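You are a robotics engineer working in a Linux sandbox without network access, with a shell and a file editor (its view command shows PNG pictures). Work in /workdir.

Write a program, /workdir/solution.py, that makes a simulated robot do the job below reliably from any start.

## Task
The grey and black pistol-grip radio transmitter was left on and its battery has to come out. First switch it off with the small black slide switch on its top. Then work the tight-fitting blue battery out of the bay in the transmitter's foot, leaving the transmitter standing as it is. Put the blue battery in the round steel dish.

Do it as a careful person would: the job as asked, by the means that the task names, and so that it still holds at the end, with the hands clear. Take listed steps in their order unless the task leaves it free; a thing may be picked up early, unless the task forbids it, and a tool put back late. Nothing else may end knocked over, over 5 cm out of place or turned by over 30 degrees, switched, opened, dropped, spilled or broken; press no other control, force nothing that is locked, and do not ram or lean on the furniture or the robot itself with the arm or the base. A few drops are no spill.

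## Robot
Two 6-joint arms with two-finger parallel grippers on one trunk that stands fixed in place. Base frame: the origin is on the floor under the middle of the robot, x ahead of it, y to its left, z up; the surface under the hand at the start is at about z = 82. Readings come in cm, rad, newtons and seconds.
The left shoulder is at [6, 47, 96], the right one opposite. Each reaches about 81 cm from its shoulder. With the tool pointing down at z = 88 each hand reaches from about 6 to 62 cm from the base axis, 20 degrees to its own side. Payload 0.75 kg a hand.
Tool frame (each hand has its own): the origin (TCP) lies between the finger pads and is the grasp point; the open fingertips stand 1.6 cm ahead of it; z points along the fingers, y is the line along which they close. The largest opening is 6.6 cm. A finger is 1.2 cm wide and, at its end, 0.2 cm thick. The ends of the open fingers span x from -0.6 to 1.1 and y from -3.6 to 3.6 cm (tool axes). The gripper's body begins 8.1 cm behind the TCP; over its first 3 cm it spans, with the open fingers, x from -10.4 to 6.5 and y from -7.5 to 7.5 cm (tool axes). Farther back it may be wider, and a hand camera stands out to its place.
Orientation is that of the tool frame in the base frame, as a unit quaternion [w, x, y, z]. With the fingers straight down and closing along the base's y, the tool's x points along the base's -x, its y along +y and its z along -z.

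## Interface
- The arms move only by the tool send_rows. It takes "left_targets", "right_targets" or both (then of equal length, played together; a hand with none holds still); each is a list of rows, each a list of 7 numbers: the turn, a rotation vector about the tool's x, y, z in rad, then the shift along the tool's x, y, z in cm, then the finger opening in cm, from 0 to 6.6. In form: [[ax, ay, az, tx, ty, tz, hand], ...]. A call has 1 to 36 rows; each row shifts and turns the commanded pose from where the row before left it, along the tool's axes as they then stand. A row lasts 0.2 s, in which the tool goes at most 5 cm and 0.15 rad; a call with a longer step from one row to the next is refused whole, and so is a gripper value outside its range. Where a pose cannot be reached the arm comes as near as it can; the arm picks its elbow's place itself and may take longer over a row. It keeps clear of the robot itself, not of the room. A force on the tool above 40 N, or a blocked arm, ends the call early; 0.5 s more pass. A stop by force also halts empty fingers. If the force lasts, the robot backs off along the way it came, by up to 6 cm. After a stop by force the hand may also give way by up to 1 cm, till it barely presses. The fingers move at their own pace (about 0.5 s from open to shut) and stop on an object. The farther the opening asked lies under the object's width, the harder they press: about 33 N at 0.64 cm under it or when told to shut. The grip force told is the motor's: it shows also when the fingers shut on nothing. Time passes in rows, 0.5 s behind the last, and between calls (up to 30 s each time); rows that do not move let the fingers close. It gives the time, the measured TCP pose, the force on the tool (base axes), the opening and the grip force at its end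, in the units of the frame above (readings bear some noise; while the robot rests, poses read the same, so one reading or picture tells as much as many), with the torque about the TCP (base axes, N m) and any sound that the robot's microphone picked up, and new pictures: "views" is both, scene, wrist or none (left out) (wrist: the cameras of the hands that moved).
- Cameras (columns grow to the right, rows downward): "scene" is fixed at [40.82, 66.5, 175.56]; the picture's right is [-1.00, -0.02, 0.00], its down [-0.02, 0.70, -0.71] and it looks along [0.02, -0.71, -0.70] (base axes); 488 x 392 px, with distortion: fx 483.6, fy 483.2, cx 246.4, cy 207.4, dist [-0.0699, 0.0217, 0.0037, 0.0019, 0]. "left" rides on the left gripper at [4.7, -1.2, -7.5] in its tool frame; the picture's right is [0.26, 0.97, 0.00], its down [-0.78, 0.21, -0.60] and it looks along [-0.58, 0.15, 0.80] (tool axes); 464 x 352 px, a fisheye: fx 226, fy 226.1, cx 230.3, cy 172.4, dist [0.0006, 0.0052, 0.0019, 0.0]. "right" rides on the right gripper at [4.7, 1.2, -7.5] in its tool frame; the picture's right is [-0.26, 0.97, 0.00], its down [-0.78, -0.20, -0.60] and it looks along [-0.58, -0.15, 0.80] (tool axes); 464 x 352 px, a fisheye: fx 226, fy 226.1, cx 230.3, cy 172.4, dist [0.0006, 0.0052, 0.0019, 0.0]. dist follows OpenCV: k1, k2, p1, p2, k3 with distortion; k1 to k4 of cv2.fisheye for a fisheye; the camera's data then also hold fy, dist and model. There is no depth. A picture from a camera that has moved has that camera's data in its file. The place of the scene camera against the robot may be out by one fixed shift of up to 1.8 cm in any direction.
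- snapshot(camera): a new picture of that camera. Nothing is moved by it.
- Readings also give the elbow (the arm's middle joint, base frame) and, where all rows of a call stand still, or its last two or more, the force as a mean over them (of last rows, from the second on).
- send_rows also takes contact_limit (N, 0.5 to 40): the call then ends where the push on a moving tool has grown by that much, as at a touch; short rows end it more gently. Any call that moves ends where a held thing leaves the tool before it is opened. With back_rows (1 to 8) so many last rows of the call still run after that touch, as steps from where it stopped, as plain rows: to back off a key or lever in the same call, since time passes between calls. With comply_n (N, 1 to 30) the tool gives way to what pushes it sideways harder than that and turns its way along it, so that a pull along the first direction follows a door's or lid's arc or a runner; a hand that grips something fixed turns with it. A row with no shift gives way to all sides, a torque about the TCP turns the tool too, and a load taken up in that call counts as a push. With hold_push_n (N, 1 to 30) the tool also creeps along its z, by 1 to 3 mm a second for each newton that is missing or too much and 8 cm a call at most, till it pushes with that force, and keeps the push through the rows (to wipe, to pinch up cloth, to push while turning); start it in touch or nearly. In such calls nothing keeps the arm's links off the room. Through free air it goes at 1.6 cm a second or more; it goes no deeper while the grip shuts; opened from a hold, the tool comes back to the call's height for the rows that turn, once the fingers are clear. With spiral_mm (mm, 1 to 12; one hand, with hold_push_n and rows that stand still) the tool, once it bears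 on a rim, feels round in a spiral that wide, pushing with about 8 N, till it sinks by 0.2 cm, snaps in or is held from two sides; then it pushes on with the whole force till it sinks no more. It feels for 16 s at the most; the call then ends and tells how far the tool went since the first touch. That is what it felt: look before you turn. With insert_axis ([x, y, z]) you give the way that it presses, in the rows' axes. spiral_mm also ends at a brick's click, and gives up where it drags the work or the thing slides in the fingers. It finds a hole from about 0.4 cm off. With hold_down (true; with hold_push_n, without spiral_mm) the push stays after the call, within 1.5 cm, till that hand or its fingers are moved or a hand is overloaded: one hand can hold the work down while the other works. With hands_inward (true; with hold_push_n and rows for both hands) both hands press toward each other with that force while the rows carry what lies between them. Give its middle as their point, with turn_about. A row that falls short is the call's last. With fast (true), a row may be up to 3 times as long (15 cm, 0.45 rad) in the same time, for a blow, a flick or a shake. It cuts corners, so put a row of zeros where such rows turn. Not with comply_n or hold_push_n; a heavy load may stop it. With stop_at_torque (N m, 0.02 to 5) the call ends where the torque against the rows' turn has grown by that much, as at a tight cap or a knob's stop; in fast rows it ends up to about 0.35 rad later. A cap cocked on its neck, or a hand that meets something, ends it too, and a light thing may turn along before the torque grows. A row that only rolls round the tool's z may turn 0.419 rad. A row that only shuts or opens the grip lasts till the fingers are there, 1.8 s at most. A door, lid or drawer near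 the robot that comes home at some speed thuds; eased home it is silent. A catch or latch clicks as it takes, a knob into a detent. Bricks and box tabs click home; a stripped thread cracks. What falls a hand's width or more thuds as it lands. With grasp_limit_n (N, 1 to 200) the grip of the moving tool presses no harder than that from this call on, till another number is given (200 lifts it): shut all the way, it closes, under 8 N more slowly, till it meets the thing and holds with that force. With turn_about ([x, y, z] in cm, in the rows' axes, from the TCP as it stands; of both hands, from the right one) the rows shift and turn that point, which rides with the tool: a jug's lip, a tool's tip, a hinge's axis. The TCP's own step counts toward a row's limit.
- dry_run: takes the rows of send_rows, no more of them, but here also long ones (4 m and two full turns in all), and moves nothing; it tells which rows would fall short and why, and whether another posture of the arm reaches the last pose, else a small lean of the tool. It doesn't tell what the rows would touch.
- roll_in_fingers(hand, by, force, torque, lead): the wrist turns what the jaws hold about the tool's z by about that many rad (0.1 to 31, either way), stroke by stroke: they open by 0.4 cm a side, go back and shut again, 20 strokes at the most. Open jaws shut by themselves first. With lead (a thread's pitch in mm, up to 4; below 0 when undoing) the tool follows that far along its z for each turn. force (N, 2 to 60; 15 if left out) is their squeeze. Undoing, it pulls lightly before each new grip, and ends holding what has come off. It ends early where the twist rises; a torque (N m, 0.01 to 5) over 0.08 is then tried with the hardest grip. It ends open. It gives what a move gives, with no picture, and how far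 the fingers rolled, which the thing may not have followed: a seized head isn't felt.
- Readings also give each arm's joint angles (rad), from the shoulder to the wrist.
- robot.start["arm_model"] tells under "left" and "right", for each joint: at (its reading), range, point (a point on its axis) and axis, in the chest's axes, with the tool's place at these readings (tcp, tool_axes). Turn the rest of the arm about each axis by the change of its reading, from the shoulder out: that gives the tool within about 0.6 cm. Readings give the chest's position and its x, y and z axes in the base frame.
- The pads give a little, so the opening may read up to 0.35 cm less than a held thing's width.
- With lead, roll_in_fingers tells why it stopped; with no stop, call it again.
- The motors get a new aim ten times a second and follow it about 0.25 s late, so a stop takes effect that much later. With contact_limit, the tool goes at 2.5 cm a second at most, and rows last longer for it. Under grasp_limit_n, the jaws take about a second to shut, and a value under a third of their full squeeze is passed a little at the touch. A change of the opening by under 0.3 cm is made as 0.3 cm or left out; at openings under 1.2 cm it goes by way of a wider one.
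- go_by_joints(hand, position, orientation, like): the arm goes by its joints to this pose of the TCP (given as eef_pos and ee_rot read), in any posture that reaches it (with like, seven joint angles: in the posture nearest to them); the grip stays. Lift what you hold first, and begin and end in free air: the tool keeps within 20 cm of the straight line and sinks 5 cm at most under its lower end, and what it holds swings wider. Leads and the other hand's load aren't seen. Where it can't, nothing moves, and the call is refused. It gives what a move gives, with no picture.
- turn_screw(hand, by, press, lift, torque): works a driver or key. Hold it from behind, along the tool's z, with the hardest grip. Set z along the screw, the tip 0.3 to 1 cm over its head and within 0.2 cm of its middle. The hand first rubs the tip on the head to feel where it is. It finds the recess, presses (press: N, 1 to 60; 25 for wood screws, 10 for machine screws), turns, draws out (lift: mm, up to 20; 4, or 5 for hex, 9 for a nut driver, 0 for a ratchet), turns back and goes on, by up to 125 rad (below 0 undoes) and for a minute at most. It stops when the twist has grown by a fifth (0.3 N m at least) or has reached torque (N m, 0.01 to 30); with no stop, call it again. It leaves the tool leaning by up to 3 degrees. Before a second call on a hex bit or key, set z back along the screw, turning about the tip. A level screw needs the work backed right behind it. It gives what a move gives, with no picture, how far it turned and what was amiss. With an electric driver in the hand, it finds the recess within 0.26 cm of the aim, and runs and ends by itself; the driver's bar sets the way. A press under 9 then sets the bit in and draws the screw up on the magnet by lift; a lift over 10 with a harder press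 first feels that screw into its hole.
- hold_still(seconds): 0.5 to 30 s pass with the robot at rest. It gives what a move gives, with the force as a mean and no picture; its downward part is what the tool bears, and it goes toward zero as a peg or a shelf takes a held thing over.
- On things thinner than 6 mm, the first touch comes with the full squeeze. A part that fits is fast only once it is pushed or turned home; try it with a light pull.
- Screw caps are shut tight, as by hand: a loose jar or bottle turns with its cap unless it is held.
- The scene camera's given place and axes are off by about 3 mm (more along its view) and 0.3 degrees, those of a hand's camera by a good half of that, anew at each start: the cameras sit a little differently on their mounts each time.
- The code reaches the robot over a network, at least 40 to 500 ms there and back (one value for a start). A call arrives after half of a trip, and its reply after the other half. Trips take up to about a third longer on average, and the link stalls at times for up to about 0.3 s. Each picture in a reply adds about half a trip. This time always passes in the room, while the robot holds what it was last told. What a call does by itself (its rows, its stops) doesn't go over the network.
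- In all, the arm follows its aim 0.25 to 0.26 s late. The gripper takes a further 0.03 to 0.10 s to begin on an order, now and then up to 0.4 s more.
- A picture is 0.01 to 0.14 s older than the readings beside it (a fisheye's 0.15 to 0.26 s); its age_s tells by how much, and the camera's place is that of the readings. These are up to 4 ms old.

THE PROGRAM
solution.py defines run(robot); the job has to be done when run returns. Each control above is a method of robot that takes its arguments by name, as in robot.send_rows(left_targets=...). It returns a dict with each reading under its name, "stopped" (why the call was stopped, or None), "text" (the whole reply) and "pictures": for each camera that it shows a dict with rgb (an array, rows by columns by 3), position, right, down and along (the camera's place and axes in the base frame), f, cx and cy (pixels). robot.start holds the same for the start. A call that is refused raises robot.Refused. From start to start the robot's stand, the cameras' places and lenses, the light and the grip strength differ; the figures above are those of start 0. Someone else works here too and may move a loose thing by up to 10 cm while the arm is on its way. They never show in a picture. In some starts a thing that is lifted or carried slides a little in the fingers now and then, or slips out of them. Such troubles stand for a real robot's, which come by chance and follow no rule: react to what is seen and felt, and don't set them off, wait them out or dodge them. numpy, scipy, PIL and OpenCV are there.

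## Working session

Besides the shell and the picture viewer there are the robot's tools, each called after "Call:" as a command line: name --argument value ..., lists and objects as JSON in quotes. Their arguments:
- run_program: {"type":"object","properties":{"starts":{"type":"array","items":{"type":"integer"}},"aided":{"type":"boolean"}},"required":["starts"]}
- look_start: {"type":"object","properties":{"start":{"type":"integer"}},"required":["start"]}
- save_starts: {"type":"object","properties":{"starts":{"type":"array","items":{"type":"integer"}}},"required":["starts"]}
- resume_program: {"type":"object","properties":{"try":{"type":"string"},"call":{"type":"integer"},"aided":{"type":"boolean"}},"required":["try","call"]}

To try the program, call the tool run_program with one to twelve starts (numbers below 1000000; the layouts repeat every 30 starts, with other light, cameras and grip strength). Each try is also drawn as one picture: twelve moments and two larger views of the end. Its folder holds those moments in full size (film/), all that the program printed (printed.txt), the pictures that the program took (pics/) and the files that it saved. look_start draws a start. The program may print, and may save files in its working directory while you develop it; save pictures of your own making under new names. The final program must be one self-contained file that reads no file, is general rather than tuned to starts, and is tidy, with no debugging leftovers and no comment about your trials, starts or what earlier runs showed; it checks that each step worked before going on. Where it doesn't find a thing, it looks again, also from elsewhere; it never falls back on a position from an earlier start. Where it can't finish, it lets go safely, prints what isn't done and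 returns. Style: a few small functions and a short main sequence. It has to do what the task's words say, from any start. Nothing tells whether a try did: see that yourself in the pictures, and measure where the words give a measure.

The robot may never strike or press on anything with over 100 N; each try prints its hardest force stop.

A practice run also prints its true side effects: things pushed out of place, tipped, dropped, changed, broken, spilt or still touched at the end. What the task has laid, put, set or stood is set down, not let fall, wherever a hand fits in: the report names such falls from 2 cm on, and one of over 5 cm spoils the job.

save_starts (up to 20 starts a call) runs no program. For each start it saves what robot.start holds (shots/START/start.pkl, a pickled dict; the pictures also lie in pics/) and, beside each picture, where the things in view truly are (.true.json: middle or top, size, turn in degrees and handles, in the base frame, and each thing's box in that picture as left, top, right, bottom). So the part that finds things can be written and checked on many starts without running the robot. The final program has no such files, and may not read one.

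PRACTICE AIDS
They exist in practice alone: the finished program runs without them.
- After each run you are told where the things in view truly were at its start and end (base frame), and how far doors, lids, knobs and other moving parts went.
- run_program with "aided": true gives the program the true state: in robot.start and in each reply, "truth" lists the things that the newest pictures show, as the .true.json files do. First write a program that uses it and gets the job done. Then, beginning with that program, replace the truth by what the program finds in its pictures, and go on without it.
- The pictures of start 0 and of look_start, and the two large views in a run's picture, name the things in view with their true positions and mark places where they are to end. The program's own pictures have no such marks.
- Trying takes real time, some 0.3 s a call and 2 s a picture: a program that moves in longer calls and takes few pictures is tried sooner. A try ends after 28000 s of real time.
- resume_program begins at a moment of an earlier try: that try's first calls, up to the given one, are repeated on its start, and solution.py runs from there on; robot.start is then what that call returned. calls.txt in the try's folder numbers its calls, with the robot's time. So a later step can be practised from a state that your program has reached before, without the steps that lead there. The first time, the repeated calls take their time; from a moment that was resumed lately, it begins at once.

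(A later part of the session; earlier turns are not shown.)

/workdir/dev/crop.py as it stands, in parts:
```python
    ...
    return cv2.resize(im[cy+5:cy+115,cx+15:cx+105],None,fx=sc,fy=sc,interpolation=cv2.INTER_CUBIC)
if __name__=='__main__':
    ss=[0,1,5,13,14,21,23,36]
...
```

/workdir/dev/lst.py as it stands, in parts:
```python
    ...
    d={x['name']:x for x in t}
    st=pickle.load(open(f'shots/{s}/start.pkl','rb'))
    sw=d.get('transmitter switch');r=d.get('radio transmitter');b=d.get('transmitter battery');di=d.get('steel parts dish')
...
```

View /workdir/dev/c.png

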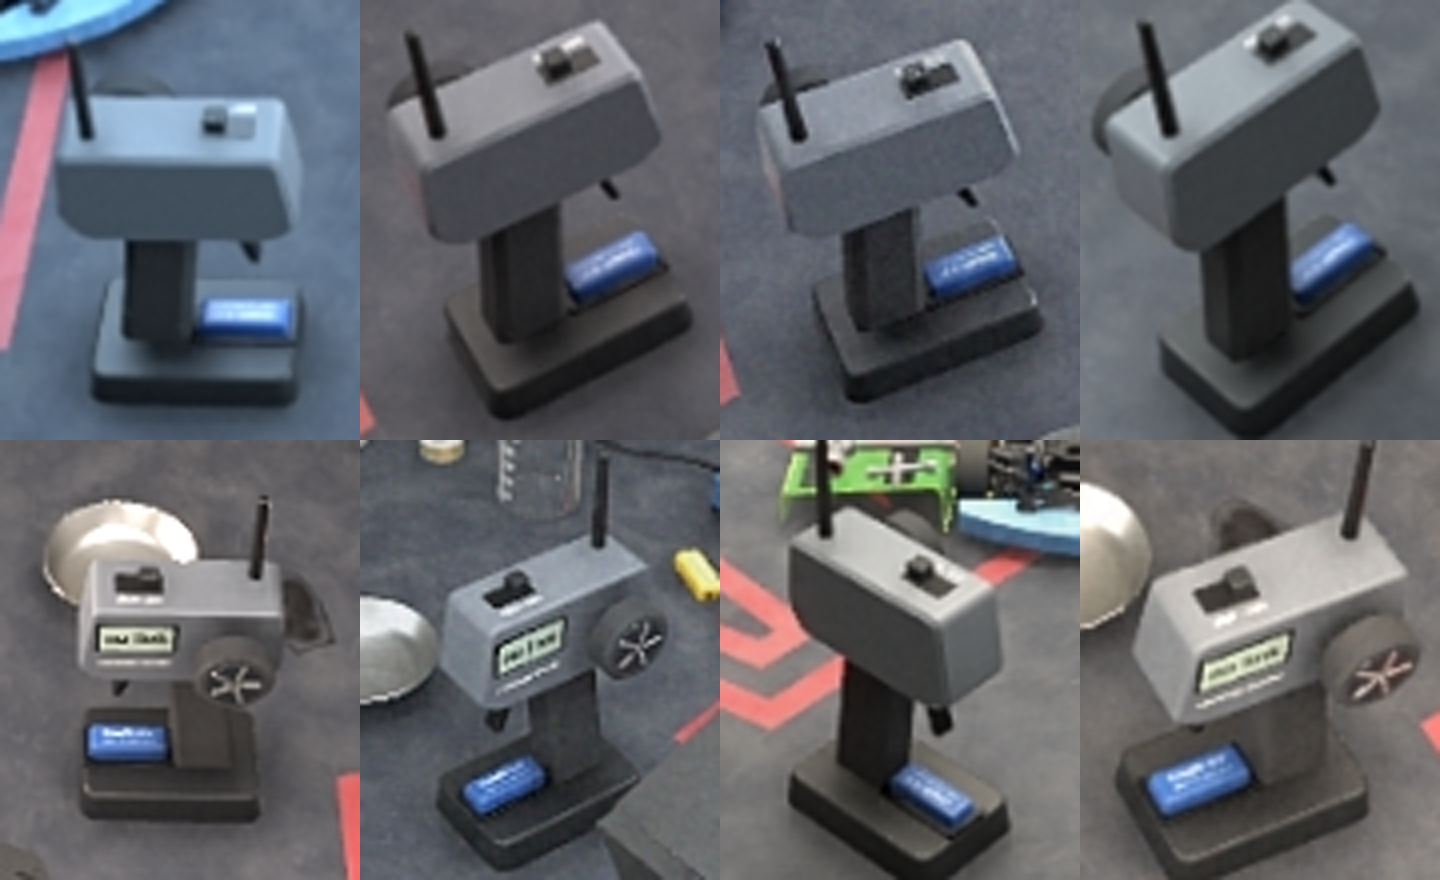

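View /workdir/dev/m1.png

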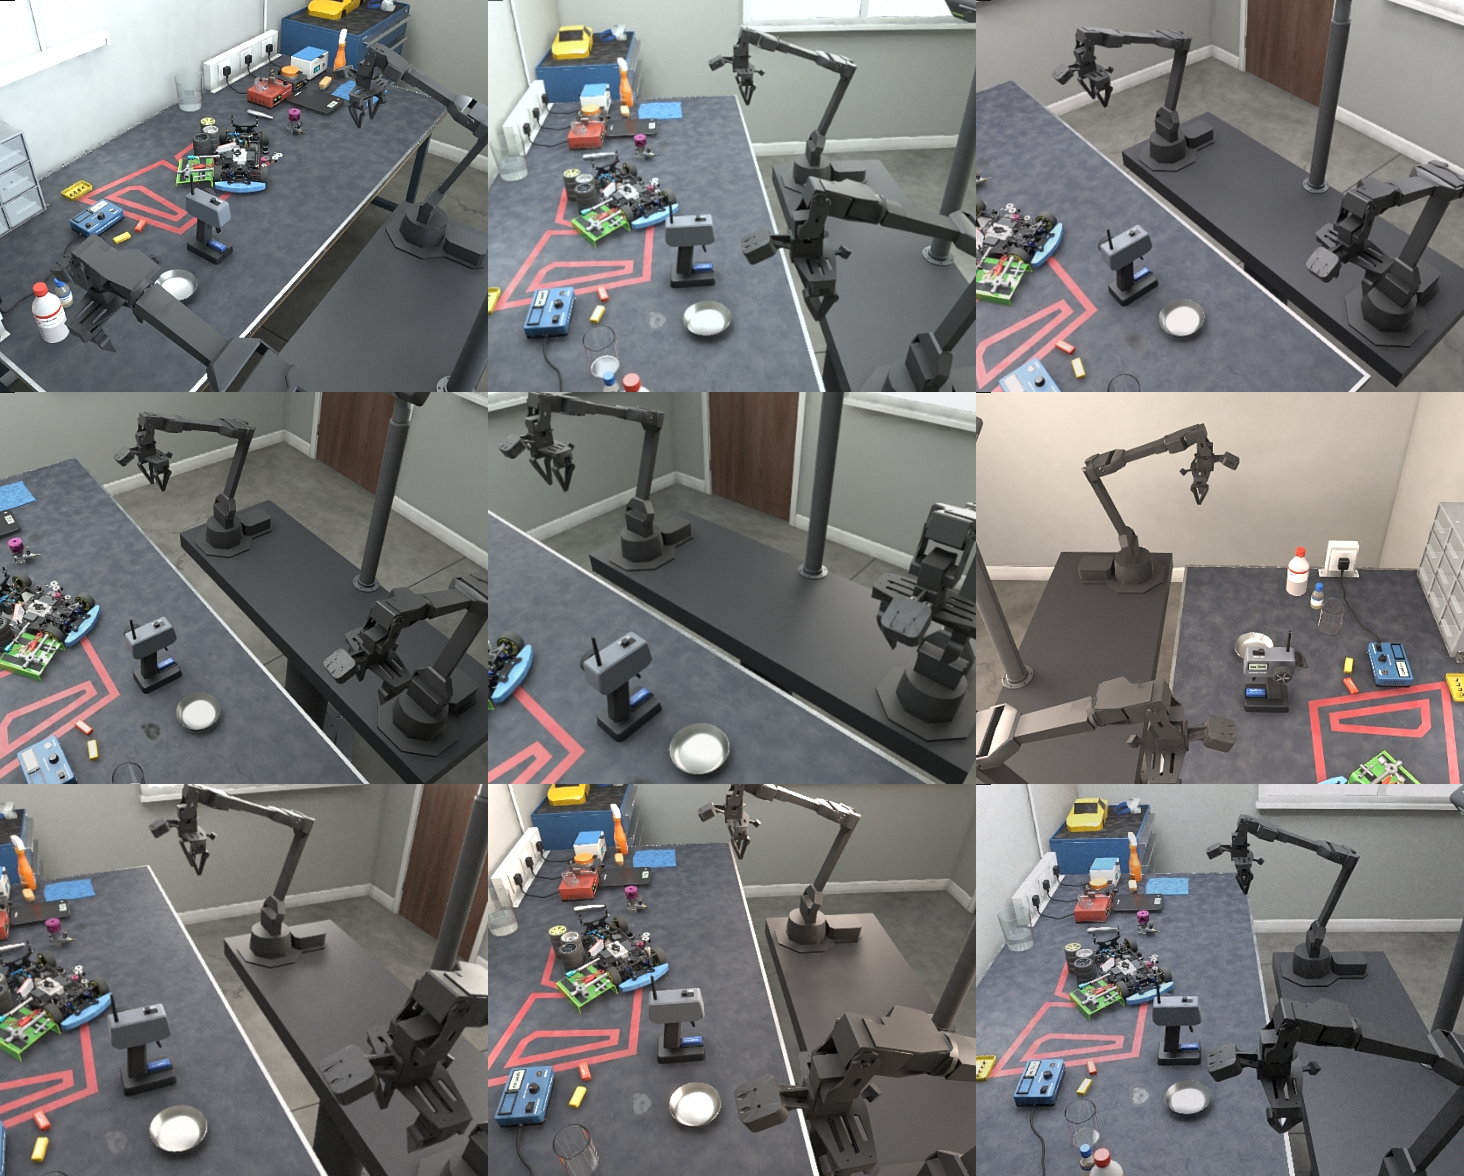

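View /workdir/dev/m2.png

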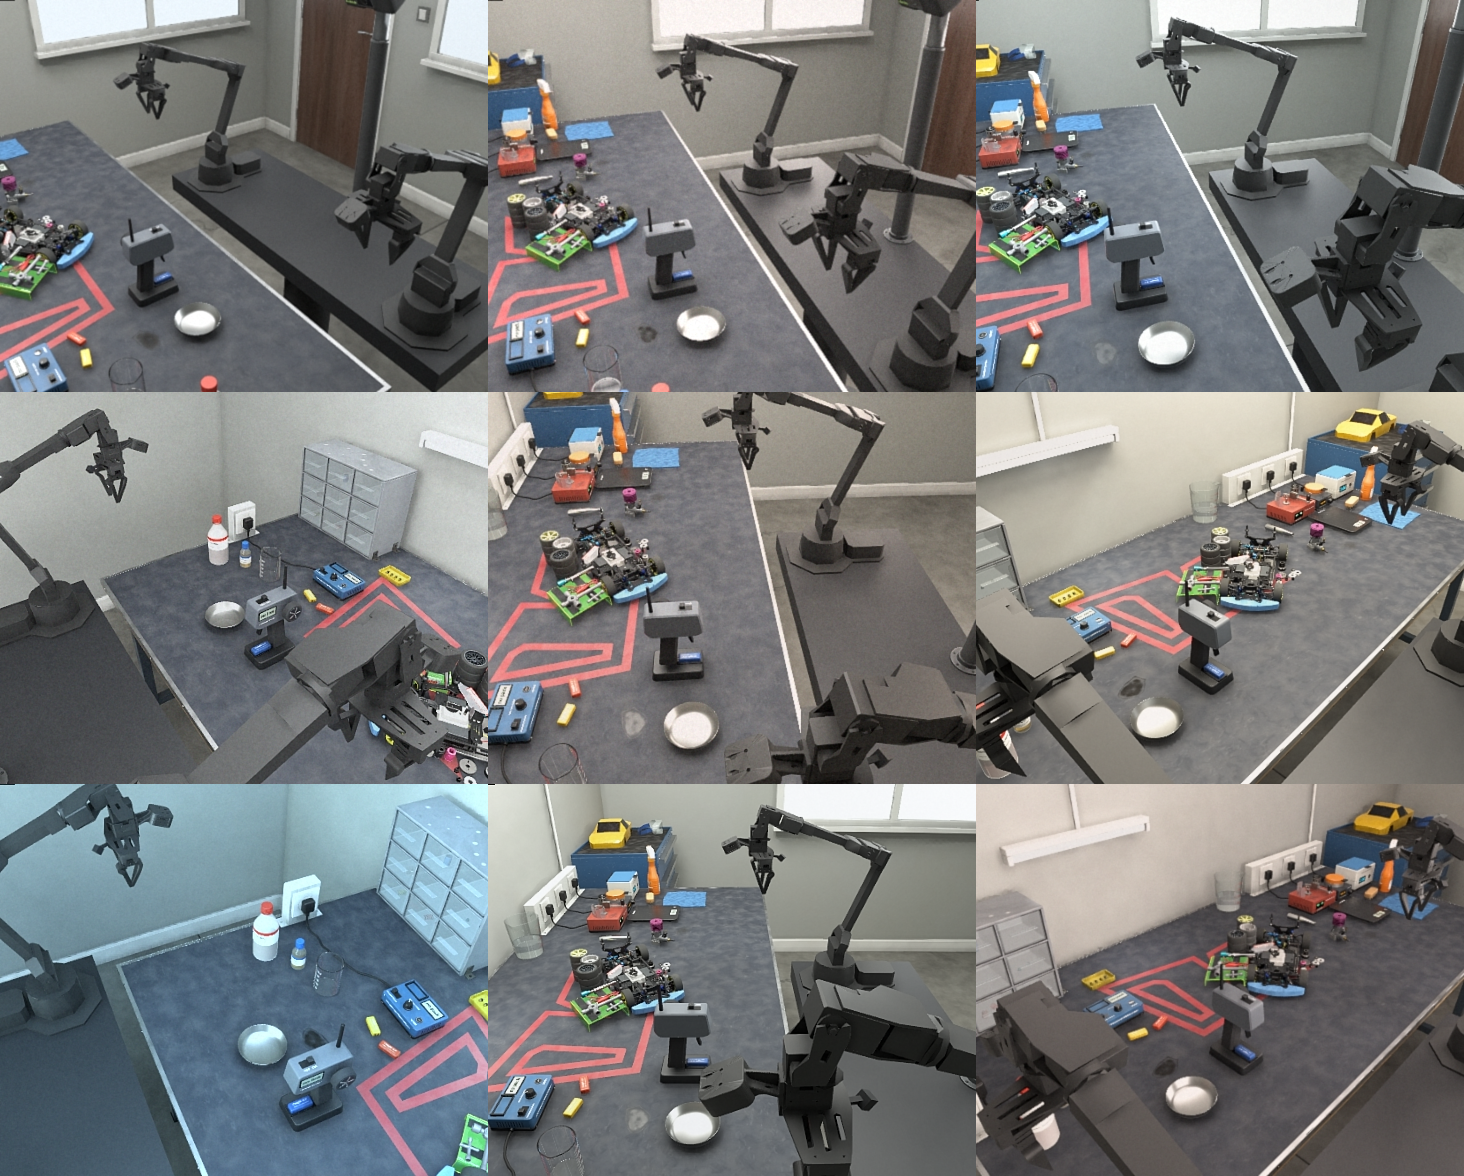

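```bash
cd /workdir; cat > dev/base.py <<'E'
import numpy as np, cv2, pickle, json, time
from scipy.spatial.transform import Rotation as Rot
np.set_printoptions(precision=2,suppress=True,linewidth=200)
def unit(v):
    v=np.asarray(v,float); return v/np.linalg.norm(v)
def q2R(q): return Rot.from_quat([q[1],q[2],q[3],q[0]]).as_matrix()
def R2q(R):
    x,y,z,w=Rot.from_matrix(R).as_quat(); return [float(w),float(x),float(y),float(z)]
def tool_R(yaw,pitch,roll=0):
    "heading yaw (deg), pitch below the horizontal (deg), roll about tool z; roll 0: the fisheye is underneath"
    a=np.radians(pitch)
    z=np.array([np.cos(a),0,-np.sin(a)]); y=np.array([0,1.,0]); x=np.cross(y,z)
    return Rot.from_euler('z',yaw,degrees=True).as_matrix()@np.c_[x,y,z]@Rot.from_euler('z',roll,degrees=True).as_matrix()
class Kin:
    def __init__(s,start,hand):
        m=start['arm_model'][hand]; s.at=np.array(m['at']); s.rng=np.array(m['range']); c=np.array(start['chest position'])
        s.pt=np.array(m['point'])+c; s.ax=np.array(m['axis']); s.tcp=np.array(m['tcp'])+c; s.R0=Rot.from_matrix(np.array(m['tool_axes']).T).as_matrix()
        s.idx=[0,1,3,4,5,6]
    def fk(s,q,full=False):
        R=np.eye(3); t=np.zeros(3); P=[];A=[]
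        for i in s.idx:
            P.append(R@s.pt[i]+t);A.append(R@s.ax[i])
            Ri=Rot.from_rotvec(unit(s.ax[i])*(q[i]-s.at[i])).as_matrix()
            t=t+R@(s.pt[i]-Ri@s.pt[i]); R=R@Ri
        if full: return R@s.tcp+t,R@s.R0,np.array(P),np.array(A)
        return R@s.tcp+t,R@s.R0
    def ik(s,p,R,q0=None,n=100):
        q=np.array(s.at if q0 is None else q0,float)
        for k in range(n):
            pp,RR,P,A=s.fk(q,True)
            e=np.r_[(p-pp)/20,Rot.from_matrix(R@RR.T).as_rotvec()]
            if np.linalg.norm(e)<1e-4: break
            J=np.vstack([np.cross(A,pp-P).T/20,A.T])
            d=np.linalg.solve(J.T@J+1e-3*np.eye(6),J.T@e); d*=min(1,0.3/np.abs(d).max())
            q[s.idx]+=d; q=np.clip(q,s.rng[:,0],s.rng[:,1])
        return q,np.linalg.norm(e)
    def all_ik(s,p,R):
        out=[]
        for f in (0,1.5,-1.5,3,-3):
          for w in (1,-1):
            for r in (0,2,-2):
                q0=s.at.copy(); q0[4]=f;q0[5]=w;q0[6]=r
                q,e=s.ik(p,R,q0,60)
                if e<1e-3 and not any(np.abs(q-o).max()<0.05 for o in out): out.append(q)
        return out
CAM={'left':(np.array([4.7,-1.2,-7.5]),np.array([[0.26,0.97,0],[-0.78,0.21,-0.60],[-0.58,0.15,0.80]]).T),
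     'right':(np.array([4.7,1.2,-7.5]),np.array([[-0.26,0.97,0],[-0.78,-0.20,-0.60],[-0.58,-0.15,0.80]]).T)}
def camR(c): return np.c_[c['right'],c['down'],c['along']]
def proj_cam(c,X):
    X=np.asarray(X,float); d=c['dist']
    if c['model']=='fisheye':
        r=np.hypot(X[...,0],X[...,1])+1e-12; th=np.arctan2(r,X[...,2]); t2=th*th
        k=th*(1+t2*(d[0]+t2*(d[1]+t2*(d[2]+t2*d[3]))))/r
        u,v=X[...,0]*k,X[...,1]*k
    else:
        x,y=X[...,0]/X[...,2],X[...,1]/X[...,2]; r2=x*x+y*y
        k=1+r2*(d[0]+r2*(d[1]+r2*d[4]))
        u=x*k+2*d[2]*x*y+d[3]*(r2+2*x*x); v=y*k+d[2]*(r2+2*y*y)+2*d[3]*x*y
    return np.stack([c['f']*u+c['cx'],c['fy']*v+c['cy']],-1)
def proj(c,P): return proj_cam(c,(np.asarray(P,float)-np.array(c['position']))@camR(c))
def ray_cam(c,uv):
    uv=np.asarray(uv,float).reshape(-1,1,2); K=np.array([[c['f'],0,c['cx']],[0,c['fy'],c['cy']],[0,0,1]])
    if c['model']=='fisheye':
        x=(uv[:,0]-[c['cx'],c['cy']])/[c['f'],c['fy']]; td=np.hypot(*x.T)+1e-12; th=td.copy(); d=c['dist']
        for _ in range(8):
            t2=th*th; th=td/(1+t2*(d[0]+t2*(d[1]+t2*(d[2]+t2*d[3]))))
        return np.c_[x*(np.sin(th)/td)[:,None],np.cos(th)]
    x=cv2.undistortPoints(uv,K,np.array(c['dist'],float))[:,0]; r=np.c_[x,np.ones(len(x))]
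    return r/np.linalg.norm(r,axis=1)[:,None]
def ray(c,uv): return ray_cam(c,uv)@camR(c).T
E
cat > dev/t1.py <<'E'
import sys; sys.path.insert(0,'dev')
from base import *
st=pickle.load(open('shots/1/start.pkl','rb'))
for hand in ('left','right'):
    K=Kin(st,hand)
    print(hand,K.fk(K.at))
    for nm,p,R in [('front up',[45,0,86],tool_R(0,28,0)),('front flip',[45,0,86],tool_R(0,40,180)),('front back',[30,0,92],tool_R(0,28,0)),
      ('side',[52,0,89],tool_R(-90 if hand=='left' else 90,20,0)),('top',[48,0,103],tool_R(0,90,0)),('top90',[48,0,103],tool_R(90,90,0)),('top-90',[48,0,103],tool_R(-90,90,0)),('top far',[53,-5,103],tool_R(0,90,0)),('top far70',[53,-5,103],tool_R(0,60,0)),('dish',[52,13,85],tool_R(0,28,0))]:
        print(nm,K.all_ik(np.array(p,float),R))
E
python3 dev/t1.py
```

```text
left (array([ 30.06,  47.04, 115.77]), array([[-1.  , -0.  , -0.01],
       [-0.  ,  1.  ,  0.  ],
       [ 0.01,  0.  , -1.  ]]))
front up [array([ 1.14,  0.84,  0.  ,  1.3 , -1.33,  0.98,  1.96]), array([ 1.14,  0.84,  0.  ,  1.3 ,  1.81, -0.98, -1.19])]
front flip [array([ 1.1 ,  0.81,  0.  ,  1.23, -1.02,  0.93, -1.46]), array([ 1.1 ,  0.81,  0.  ,  1.23,  2.12, -0.93,  1.68])]
front back [array([ 1.44,  0.61,  0.  ,  1.52, -1.2 ,  1.21,  2.03]), array([ 1.44,  0.61,  0.  ,  1.52,  1.94, -1.21, -1.11])]
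side [array([ 0.55,  0.91,  0.  ,  1.14,  1.47,  0.93, -1.92]), array([ 0.55,  0.91,  0.  ,  1.14, -1.67, -0.93,  1.22])]
top []
top90 []
top-90 []
top far []
top far70 []
dish [array([ 0.88,  0.67,  0.  ,  1.7 , -1.68,  0.75,  2.23]), array([ 0.88,  0.67,  0.  ,  1.7 ,  1.46, -0.75, -0.91])]
right (array([ 30.04, -47.03, 115.84]), array([[-1.  , -0.  , -0.01],
       [-0.  ,  1.  , -0.  ],
       [ 0.01, -0.  , -1.  ]]))
front up [array([ 1.14,  0.84,  0.  ,  1.3 , -1.33,  0.98,  1.96]), array([ 1.14,  0.84,  0.  ,  1.3 ,  1.81, -0.98, -1.19])]
front flip [array([ 1.1 ,  0.81,  0.  ,  1.23, -1.02,  0.93, -1.46]), array([ 1.1 ,  0.81,  0.  ,  1.23,  2.12, -0.93,  1.68])]
front back [array([ 1.44,  0.61,  0.  ,  1.52, -1.2 ,  1.21,  2.03]), array([ 1.44,  0.61,  0.  ,  1.52,  1.94, -1.21, -1.11])]
side [array([ 0.55,  0.91,  0.  ,  1.14,  1.47,  0.93, -1.92]), array([ 0.55,  0.91,  0.  ,  1.14, -1.67, -0.93,  1.22])]
top []
top90 []
top-90 []
top far []
top far70 []
dish []
```

```bash
cd /workdir; cat > dev/t2.py <<'E'
import sys; sys.path.insert(0,'dev')
from base import *
out=[]
for s in (0,14):
    st=pickle.load(open(f'shots/{s}/start.pkl','rb')); c=st['pictures']['scene']
    xs=np.arange(90,10,-0.125); ys=np.arange(55,-60,-0.125)
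    X,Y=np.meshgrid(xs,ys,indexing='ij')
    uv=proj(c,np.stack([X,Y,np.full_like(X,83)],-1)).astype(np.float32)
    im=cv2.remap(c['rgb'][...,::-1].copy(),uv[...,0],uv[...,1],cv2.INTER_CUBIC)
    for x in range(20,90,10):
        r=int((90-x)*8); cv2.line(im,(0,r),(2000,r),(0,255,255),1); cv2.putText(im,str(x),(0,r),0,0.5,(0,255,255))
    for y in range(-50,55,10):
        r=int((55-y)*8); cv2.line(im,(r,0),(r,2000),(0,255,255),1); cv2.putText(im,str(y),(r,12),0,0.5,(0,255,255))
    out.append(im)
cv2.imwrite('dev/c.png',np.vstack(out))
E
python3 dev/t2.py
```

```text
(no output)
```

View /workdir/dev/c.png

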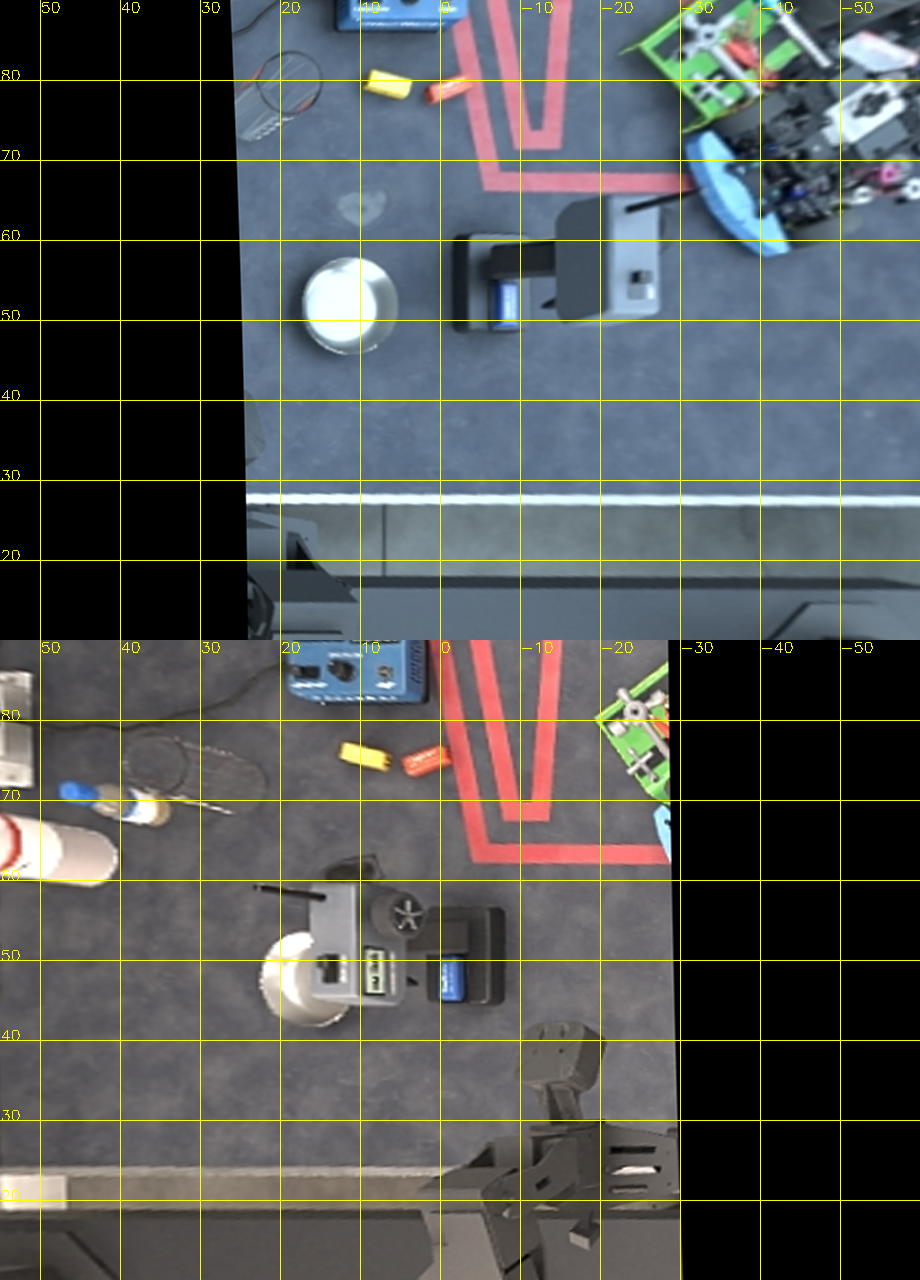

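```bash
cd /workdir; cat > dev/harness.py <<'E'
LOG=[]
class Dev:
    def __init__(s,robot):
        s.r=robot; s.last=robot.start
        st=robot.start if 'arm_model' in robot.start else pickle.load(open('/workdir/shots/1/start.pkl','rb'))
        s.K={h:Kin(st,h) for h in ('left','right')}
        s.cmd={h:(np.array(s.last[h+'_eef_pos'],float),q2R(s.last[h+'_ee_rot'])) for h in ('left','right')}
        s.gap={h:6.6 for h in ('left','right')}
    def pose(s,h): return np.array(s.last[h+'_eef_pos'],float),q2R(s.last[h+'_ee_rot'])
    def send(s,h,poses,tag='',gap=None,**kw):
        if gap is not None: s.gap[h]=gap
        for i in range(0,len(poses),36):
            rows=[]; p,R=s.cmd[h]
            for p1,R1 in poses[i:i+36]:
                rows.append([*map(float,Rot.from_matrix(R.T@R1).as_rotvec()),*map(float,R.T@(p1-p)),s.gap[h]]); p,R=p1,R1
            s.last=s.r.send_rows(**{h+'_targets':rows},**kw); s.cmd[h]=(p,R)
            pm,Rm=s.pose(h)
            print(tag,h,'t',s.last['time_s'],'cmd',p,'err',pm-p,np.degrees(Rot.from_matrix(Rm@R.T).as_rotvec()),'F',s.last[h+'_ft_force'],'gap',s.last[h+'_finger_gap'],s.last[h+'_grasp_force'],'q',s.last[h+'_joint angles'],'stop',s.last['stopped'])
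            LOG.append((tag,h,s.last,p,R))
            if s.last['stopped']: print(s.last['text']); break
        return s.last
    def joint(s,h,p,R,tag='',**kw):
        K=s.K[h]; q0,_=K.ik(*s.cmd[h],s.last[h+'_joint angles'])
        sol=[q for q in K.all_ik(np.array(p,float),R) if q[5]>0]
        q1=min(sol,key=lambda q:np.abs(q-q0).sum())
        n=1
        while True:
            P=[K.fk(q0+(q1-q0)*k/n) for k in range(n+1)]
            if all(np.linalg.norm(a[0]-b[0])<3.5 and Rot.from_matrix(a[1].T@b[1]).magnitude()<0.13 for a,b in zip(P,P[1:])): break
            n+=1
        return s.send(h,P[1:],tag,**kw)
    def line(s,h,p,R=None,tag='',step=2.5,**kw):
        p0,R0=s.cmd[h]; R=R0 if R is None else R; p=np.array(p,float)
        rv=Rot.from_matrix(R0.T@R).as_rotvec(); n=int(max(np.linalg.norm(p-p0)/step,np.linalg.norm(rv)/0.13))+1
        return s.send(h,[(p0+(p-p0)*k/n,R0@Rot.from_rotvec(rv*k/n).as_matrix()) for k in range(1,n+1)],tag,**kw)
    def snap(s,cam,tag):
        r=s.r.snapshot(camera=cam); LOG.append((tag,cam,r,None,None)); return r
    def save(s): pickle.dump(LOG,open('log.pkl','wb'))
E
cat > dev/e1.py <<'E'
def run(robot):
    d=Dev(robot)
    try:
        for h,sg in (('left',1),('right',-1)):
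            home=d.cmd[h]
            d.joint(h,[42,20*sg,105],tool_R(-60*sg,30,180 if h=='left' else 180),'via')
            print(d.last['text'])
            d.line(h,d.cmd[h][0],tag='zero'); d.line(h,d.cmd[h][0],tag='zero')
            d.line(h,[50,14*sg,98],tool_R(-90*sg,10,180),'side_hi'); r=d.snap(h,'side_hi'); print(r['text'],r.keys())
            d.line(h,[45,4*sg,108],tool_R(-45*sg,30,180),'sw_top'); d.snap(h,'sw_top'); d.snap('scene','sw_top')
            d.line(h,[37,9*sg,100],tool_R(-45*sg,30,180),'diag_hi'); d.snap(h,'diag_hi')
            d.line(h,[41,5*sg,91],tool_R(-45*sg,35,180),'diag'); d.snap(h,'diag')
            d.line(h,[38,0,91],tool_R(0,35,180),'front_above'); d.snap(h,'front_above'); d.snap('scene','front_above')
            d.line(h,[32,0,98],tool_R(0,10,180),'front_hi'); d.snap(h,'front_hi')
            d.joint(h,[32,15*sg,103],tool_R(-30*sg,30,180),'via')
            d.joint(h,[32,15*sg,103],tool_R(-30*sg,30,0),'via')
            d.line(h,[37,0,90],tool_R(0,28,0),'front_low'); d.snap(h,'front_low'); d.snap('scene','front_low')
            d.line(h,[36,12*sg,92],tool_R(-45*sg,30,0),'diag_low'); d.snap(h,'diag_low')
            d.line(h,[50,13*sg,92],tool_R(-90*sg,30,0),'side_low'); d.snap(h,'side_low')
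            d.line(h,[47,8*sg,88.5],tool_R(-90*sg,30,0),'side_bat'); d.snap(h,'side_bat')
            d.line(h,[48,16*sg,95],tool_R(-90*sg,30,0),'via')
            d.line(h,[46,9*sg,103],tool_R(-70*sg,30,0),'side_sw'); d.snap(h,'side_sw')
            d.line(h,[38,22*sg,108],tool_R(-45*sg,40,0),'via')
            d.joint(h,*home,'home')
    finally: d.save()
E
cat dev/base.py dev/harness.py dev/e1.py > solution.py
```

```text
(no output)
```

Call:
run_program --starts '[1]' --aided true

```text
start 1: the program crashed; ended at 44 s after 34 calls; force stops 0; side effects: none; picture: runs/004_start1/film.png
truly, at the start (base frame, cm): transmitter switch middle [47.7, 0.0, 101.8], slid to 1.2 (shut 0.0, open 1.2); radio transmitter middle [49.9, 0.0, 95.1], turned 0.0 degrees; transmitter battery middle [47.1, 0.0, 85.3], turned 0.0 degrees; steel parts dish middle [47.0, 18.0, 83.2], turned -90.0 degrees; lid middle [62.0, 47.0, 98.3], turned -90.0 degrees; front foam wheel middle [56.6, -37.7, 85.0], turned -57.0 degrees; fuel bottle middle [62.0, 47.0, 90.4], turned -90.0 degrees; front left steering knuckle middle [57.4, -37.2, 85.0], turned to -0.0 degrees (shut -18.0, open 18.0); exhaust coupler middle [60.5, -43.5, 83.3], turned -90.0 degrees
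truly, at the end (base frame, cm): transmitter switch middle [47.7, 0.0, 101.8], slid to 1.2 (shut 0.0, open 1.2); radio transmitter middle [49.9, 0.0, 95.1], turned -1.0 degrees; transmitter battery middle [47.1, 0.0, 85.3], turned -1.0 degrees; steel parts dish middle [47.0, 18.0, 83.2], turned -90.0 degrees; transmitter brake trigger middle [46.3, 0.0, 92.8], turned to -0.0 degrees (shut 0.0, open 22.0); transmitter steering wheel middle [52.9, -4.3, 98.0], turned to -0.0 degrees (shut -35.0, open 35.0); front foam wheel middle [56.6, -37.7, 85.0], turned -57.0 degrees; front left steering knuckle middle [57.4, -37.2, 85.0], turned to -0.0 degrees (shut -18.0, open 18.0); exhaust coupler middle [60.5, -43.5, 83.3], turned -90.0 degrees
truly, parts that move: transmitter switch slides from 0 (shut) to 12 (open) mm: 12 at the start, 12 to 12 on the way, 12 at the end; front left steering knuckle turns from -18 (shut) to 18 (open) degrees: -0 at the start, -0 to -0 on the way, -0 at the end; transmitter brake trigger turns from 0 (shut) to 22 (open) degrees: -0 at the start, -0 to -0 on the way, -0 at the end; transmitter steering wheel turns from -35 (shut) to 35 (open) degrees: -0 at the start, -0 to -0 on the way, -0 at the end; charger current dial turns from 0 (shut) to 90 (open) degrees: 0 at the start, 0 to 0 on the way, 0 at the end; charger start key slides from 0 (shut) to 2 (open) mm: -0 at the start, -0 to -0 on the way, -0 at the end; charger mode switch slides from 0 (shut) to 12 (open) mm: 0 at the start, 0 to 0 on the way, 0 at the end; front right steering knuckle turns from -18 (shut) to 18 (open) degrees: -0 at the start, -0 to -0 on the way, -0 at the end
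] err [-3.09 -7.99 10.27] [  57.02 -118.11  -38.28] F [8.4, -12.5, -2.1] gap 6.6 0.0 q [0.885, -0.051, 0.0, 2.293, -0.457, -1.033, 1.368] stop None
via left t 29.8 cmd [ 32.  15. 103.] err [-3.03 -7.72 10.41] [  57.06 -117.73  -38.24] F [5.8, -9.7, -3.2] gap 6.6 0.0 q [0.881, -0.061, 0.0, 2.3, -0.456, -1.03, -1.77] stop None
front_low left t 32.2 cmd [37.  0. 90.] err [ 6.   -6.64 23.59] [  57.4  -118.94  -37.18] F [-15.4, 14.9, 2.0] gap 6.6 0.0 q [0.798, 0.801, 0.0, 1.169, -0.606, -1.309, -1.299] stop None
diag_low left t 34.8 cmd [36. 12. 92.] err [  1.29 -11.25  27.07] [  57.14 -118.33  -37.92] F [11.4, -12.1, -1.1] gap 6.6 0.2 q [0.878, 0.061, 0.0, 1.803, -0.623, -0.487, -1.656] stop None
side_low left t 36.5 cmd [50. 13. 92.] err [-14.78 -15.16  28.95] [  22.68 -126.41  -21.61] F [-5.4, 4.2, -7.1] gap 6.6 0.0 q [1.045, 0.051, 0.0, 1.648, 0.342, -0.089, -2.714] stop None
side_bat left t 38.0 cmd [47.   8.  88.5] err [ -6.99 -13.7   31.68] [  22.31 -126.52  -20.31] F [-6.4, 16.6, -5.8] gap 6.6 0.0 q [0.99, 0.239, 0.0, 1.431, -0.304, -0.075, -2.065] stop None
via left t 39.8 cmd [48. 16. 95.] err [-14.33 -14.68  24.  ] [  22.85 -126.07  -21.68] F [9.3, -12.3, 3.1] gap 6.6 0.0 q [1.035, -0.061, 0.0, 1.843, 0.131, -0.164, -2.499] stop None
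side_sw left t 41.4 cmd [ 46.   9. 103.] err [-16.62 -11.75   8.82] [  22.96 -126.85  -20.31] F [2.4, -2.2, 6.9] gap 6.6 0.0 q [1.089, 0.159, 0.0, 2.007, -0.162, -0.803, -2.08] stop None
via left t 43.7 cmd [ 38.  22. 108.] err [-9.85 -9.38  0.46] [  22.68 -127.27  -20.11] F [1.4, -2.9, 7.2] gap 6.6 0.2 q [0.838, 0.208, 0.0, 2.477, -0.34, -1.745, -1.801] stop None
Traceback (most recent call last):
  File "solution.py", line 132, in run
    d.joint(h,*home,'home')
    ~~~~~~~^^^^^^^^^^^^^^^^
  File "solution.py", line 101, in joint
    return s.send(h,P[1:],tag,**kw)
           ~~~~~~^^^^^^^^^^^^^^^^^^
  File "solution.py", line 86, in send
    s.last=s.r.send_rows(**{h+'_targets':rows},**kw); s.cmd[h]=(p,R)
           ~~~~~~~~~~~~~^^^^^^^^^^^^^^^^^^^^^^^^^^^^
Refused: row 1 steps farther than a row can; nothing moved
```

```bash
cd /workdir/runs/004_start1; ls . pics | head -60; cut -c1-260 printed.txt | head -90; cat calls.txt | cut -c1-200 | head -20
```

```text
.:
calls.txt
film
film.png
log.pkl
pics
printed.txt
solution.py

pics:
000_left.json
000_left.png
000_right.json
000_right.png
000_scene.json
000_scene.png
006_left.json
006_left.png
009_left.json
009_left.png
010_scene.json
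010_scene.png
012_left.json
012_left.png
014_left.json
014_left.png
016_left.json
016_left.png
017_scene.json
017_scene.png
019_left.json
019_left.png
026_left.json
026_left.png
027_scene.json
027_scene.png
029_left.json
029_left.png
031_left.json
031_left.png
034_left.json
034_left.png
037_left.json
037_left.png
via left t 5.6 cmd [ 42.  20. 105.] err [ 0.09 -0.02  0.62] [ 0.38 -0.83 -0.43] F [2.4, 1.8, 5.5] gap 6.6 0.0 q [0.414, -0.131, 0.0, 2.077, 1.189, 0.585, 1.653] stop None
time_s: 5.6
left_eef_pos: [42.09, 19.98, 105.62]
left_ee_rot: [0.246, 0.746, -0.439, 0.436]
left_ft_force: [2.4, 1.8, 5.5]
left_torque: [0.05, 0.09, -0.34]
left_finger_gap: 6.6
left_grasp_force: 0.0
left_joint angles: [0.414, -0.131, 0.0, 2.077, 1.189, 0.585, 1.653]
left_elbow: [7.78, 46.19, 126.5]
right_eef_pos: [30.01, -47.03, 115.84]
right_ee_rot: [-0.003, -0.001, 1.0, -0.001]
right_ft_force: [1.4, 0.4, 0.6]
right_torque: [-0.06, 0.02, -0.02]
right_finger_gap: 6.6
right_grasp_force: 0.0
right_joint angles: [0.0, -0.337, 0.0, 1.585, -0.002, 1.901, -0.003]
right_elbow: [1.69, -47.01, 126.31]
left joints allow a turn about the tool's z of: [4.712, -1.396]
chest position: [0.01, -0.0, 95.99]
chest axes: [[1.0, 0.0, 0.0], [0.0, 1.0, 0.0], [0.0, 0.0, 1.0]]
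zero left t 6.4 cmd [ 42.  20. 105.] err [ 0.09 -0.03  0.58] [ 0.26 -0.8  -0.18] F [1.6, 1.0, 6.3] gap 6.6 0.1 q [0.415, -0.131, 0.0, 2.077, 1.189, 0.581, 1.655] stop None
zero left t 7.2 cmd [ 42.  20. 105.] err [ 0.09 -0.02  0.54] [ 0.26 -0.8  -0.18] F [1.1, 0.3, 5.4] gap 6.6 0.1 q [0.415, -0.131, 0.0, 2.079, 1.189, 0.581, 1.655] stop None
side_hi left t 8.9 cmd [50. 14. 98.] err [-0.2   0.02 -0.21] [0.78 0.44 0.27] F [-15.2, 3.2, 2.1] gap 6.6 0.0 q [0.297, 0.557, 0.0, 1.609, 1.58, 1.22, 1.011] stop None
taken dict_keys(['stopped', 'text', 'taken', 'truth', 'pictures'])
sw_top left t 11.4 cmd [ 45.   4. 108.] err [ 0.52  0.66 -2.77] [ 0.66  1.14 -2.99] F [-0.2, 1.0, -9.2] gap 6.6 0.1 q [0.81, 0.211, 0.0, 1.648, 0.106, 0.26, 3.03] stop None
diag_hi left t 13.2 cmd [ 37.   9. 100.] err [ 3.27 -0.66  0.34] [ 0.41  0.74 -3.33] F [11.2, -11.4, -1.2] gap 6.6 0.0 q [0.845, 0.084, 0.0, 2.004, 0.068, 0.021, 3.075] stop None
diag left t 15.0 cmd [41.  5. 91.] err [ 2.76 -0.7   1.47] [-0.49  0.17 -3.05] F [-10.1, 10.1, 2.6] gap 6.6 0.0 q [0.848, 0.374, 0.0, 1.836, 0.099, -0.031, 3.053] stop None
front_above left t 16.0 cmd [38.  0. 91.] err [5.79 4.25 1.42] [ -0.59   0.02 -47.91] F [-8.5, 10.4, 3.1] gap 6.6 0.0 q [0.848, 0.377, 0.0, 1.833, 0.105, -0.033, 3.051] stop None
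front_hi left t 17.8 cmd [32.  0. 98.] err [ 9.03  7.11 -1.71] [  3.12   6.71 -46.66] F [11.0, -12.1, -4.9] gap 6.6 0.0 q [0.869, 0.246, 0.0, 2.122, 0.106, -0.501, 3.06] stop None
via left t 19.8 cmd [ 22.99  -1.29 102.85] err [16.77  6.91 -5.34] [  57.21 -117.27  -39.51] F [-1.6, -0.8, -7.3] gap 6.6 0.1 q [0.869, 0.239, 0.0, 2.117, -0.086, -0.531, 3.06] stop None
via left t 23.6 cmd [ 32.  15. 103.] err [-3.09 -7.99 10.27] [  57.02 -118.11  -38.28] F [8.4, -12.5, -2.1] gap 6.6 0.0 q [0.885, -0.051, 0.0, 2.293, -0.457, -1.033, 1.368] stop None
via left t 29.8 cmd [ 32.  15. 103.] err [-3.03 -7.72 10.41] [  57.06 -117.73  -38.24] F [5.8, -9.7, -3.2] gap 6.6 0.0 q [0.881, -0.061, 0.0, 2.3, -0.456, -1.03, -1.77] stop None
front_low left t 32.2 cmd [37.  0. 90.] err [ 6.   -6.64 23.59] [  57.4  -118.94  -37.18] F [-15.4, 14.9, 2.0] gap 6.6 0.0 q [0.798, 0.801, 0.0, 1.169, -0.606, -1.309, -1.299] stop None
diag_low left t 34.8 cmd [36. 12. 92.] err [  1.29 -11.25  27.07] [  57.14 -118.33  -37.92] F [11.4, -12.1, -1.1] gap 6.6 0.2 q [0.878, 0.061, 0.0, 1.803, -0.623, -0.487, -1.656] stop None
side_low left t 36.5 cmd [50. 13. 92.] err [-14.78 -15.16  28.95] [  22.68 -126.41  -21.61] F [-5.4, 4.2, -7.1] gap 6.6 0.0 q [1.045, 0.051, 0.0, 1.648, 0.342, -0.089, -2.714] stop None
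side_bat left t 38.0 cmd [47.   8.  88.5] err [ -6.99 -13.7   31.68] [  22.31 -126.52  -20.31] F [-6.4, 16.6, -5.8] gap 6.6 0.0 q [0.99, 0.239, 0.0, 1.431, -0.304, -0.075, -2.065] stop None
via left t 39.8 cmd [48. 16. 95.] err [-14.33 -14.68  24.  ] [  22.85 -126.07  -21.68] F [9.3, -12.3, 3.1] gap 6.6 0.0 q [1.035, -0.061, 0.0, 1.843, 0.131, -0.164, -2.499] stop None
side_sw left t 41.4 cmd [ 46.   9. 103.] err [-16.62 -11.75   8.82] [  22.96 -126.85  -20.31] F [2.4, -2.2, 6.9] gap 6.6 0.0 q [1.089, 0.159, 0.0, 2.007, -0.162, -0.803, -2.08] stop None
via left t 43.7 cmd [ 38.  22. 108.] err [-9.85 -9.38  0.46] [  22.68 -127.27  -20.11] F [1.4, -2.9, 7.2] gap 6.6 0.2 q [0.838, 0.208, 0.0, 2.477, -0.34, -1.745, -1.801] stop None
Traceback (most recent call last):
  File "solution.py", line 132, in run
    d.joint(h,*home,'home')
    ~~~~~~~^^^^^^^^^^^^^^^^
  File "solution.py", line 101, in joint
    return s.send(h,P[1:],tag,**kw)
           ~~~~~~^^^^^^^^^^^^^^^^^^
  File "solution.py", line 86, in send
    s.last=s.r.send_rows(**{h+'_targets':rows},**kw); s.cmd[h]=(p,R)
           ~~~~~~~~~~~~~^^^^^^^^^^^^^^^^^^^^^^^^^^^^
Refused: row 1 steps farther than a row can; nothing moved
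1 5.6 s send_rows
2 6.4 s send_rows
3 7.2 s send_rows
4 8.9 s send_rows
5 9.0 s snapshot
6 11.4 s send_rows
7 11.5 s snapshot
8 11.7 s snapshot
9 13.2 s send_rows
10 13.3 s snapshot
11 15.0 s send_rows
12 15.1 s snapshot
13 16.0 s send_rows
14 16.1 s snapshot
15 16.3 s snapshot
16 17.8 s send_rows
17 17.9 s snapshot
18 19.8 s send_rows
19 23.6 s send_rows
20 29.8 s send_rows
```

View /workdir/runs/004_start1/film.png

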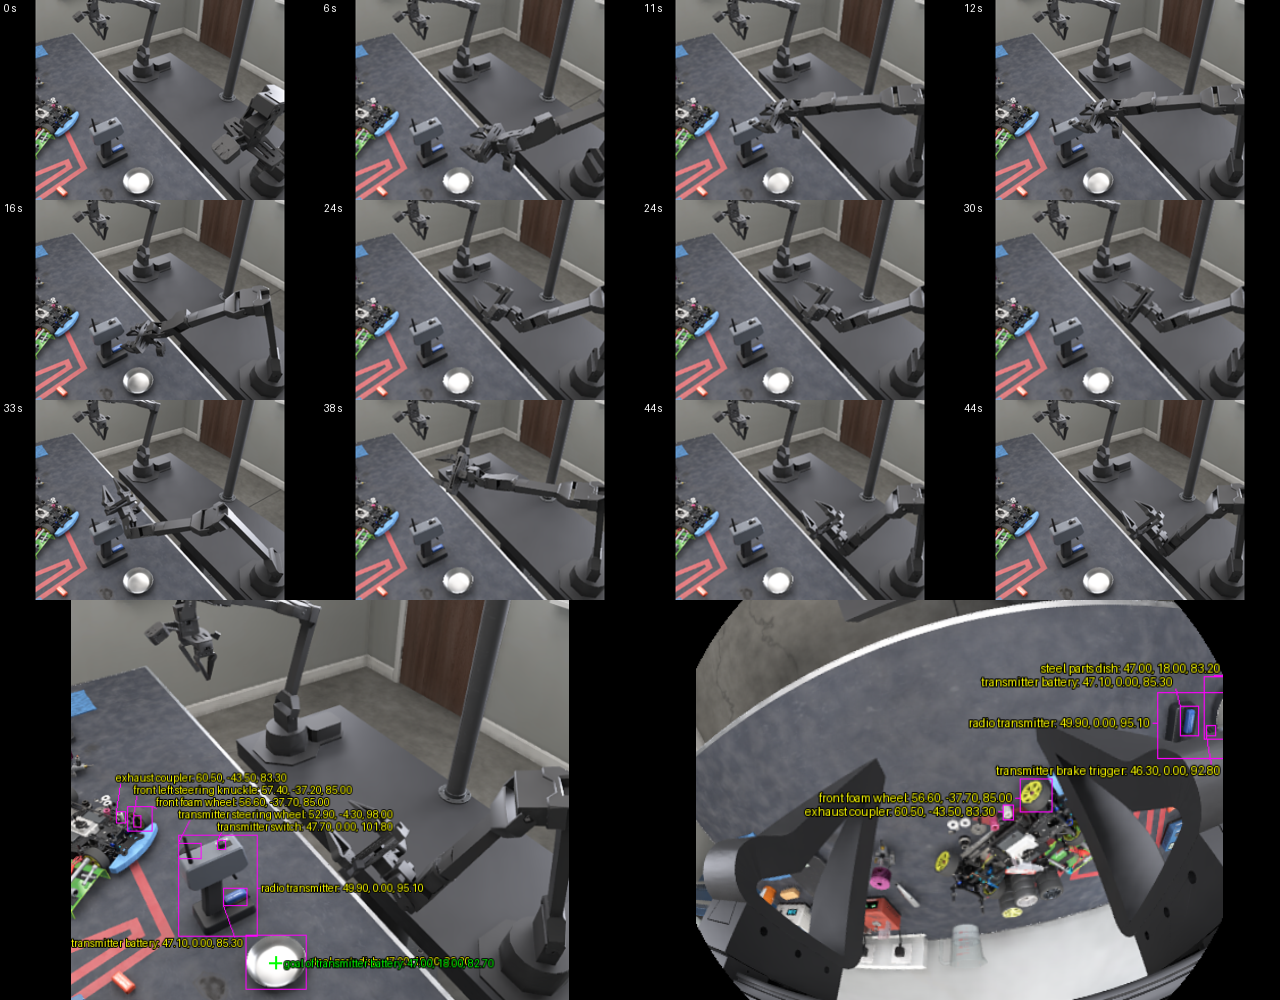

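```bash
cd /workdir; cat > dev/mont.py <<'E'
import sys,cv2,numpy as np,glob,os
def mont(files,out,cols=3,sc=1.0):
    ims=[]
    for f in files:
        im=cv2.imread(f) if isinstance(f,str) else f
        c=np.zeros((max(392,im.shape[0]) if any('scene' in x for x in files if isinstance(x,str)) else im.shape[0],488 if any('scene' in x for x in files if isinstance(x,str)) else im.shape[1],3),np.uint8); c[:im.shape[0],:im.shape[1]]=im
        c=cv2.resize(c,None,fx=sc,fy=sc,interpolation=cv2.INTER_CUBIC)
        if isinstance(f,str): cv2.putText(c,os.path.basename(f)[:-4],(2,14),0,0.5,(0,255,255),1)
        ims.append(c)
    while len(ims)%cols: ims.append(np.zeros_like(ims[0]))
    cv2.imwrite(out,np.vstack([np.hstack(ims[i:i+cols]) for i in range(0,len(ims),cols)]))
if __name__=='__main__':
    mont(sys.argv[3:],'/workdir/dev/c.png',int(sys.argv[1]),float(sys.argv[2]))
E
cd runs/004_start1/pics; python3 ../../../dev/mont.py 2 1.6 006_left.png 009_left.png 012_left.png 014_left.png
```

```text
(no output)
```

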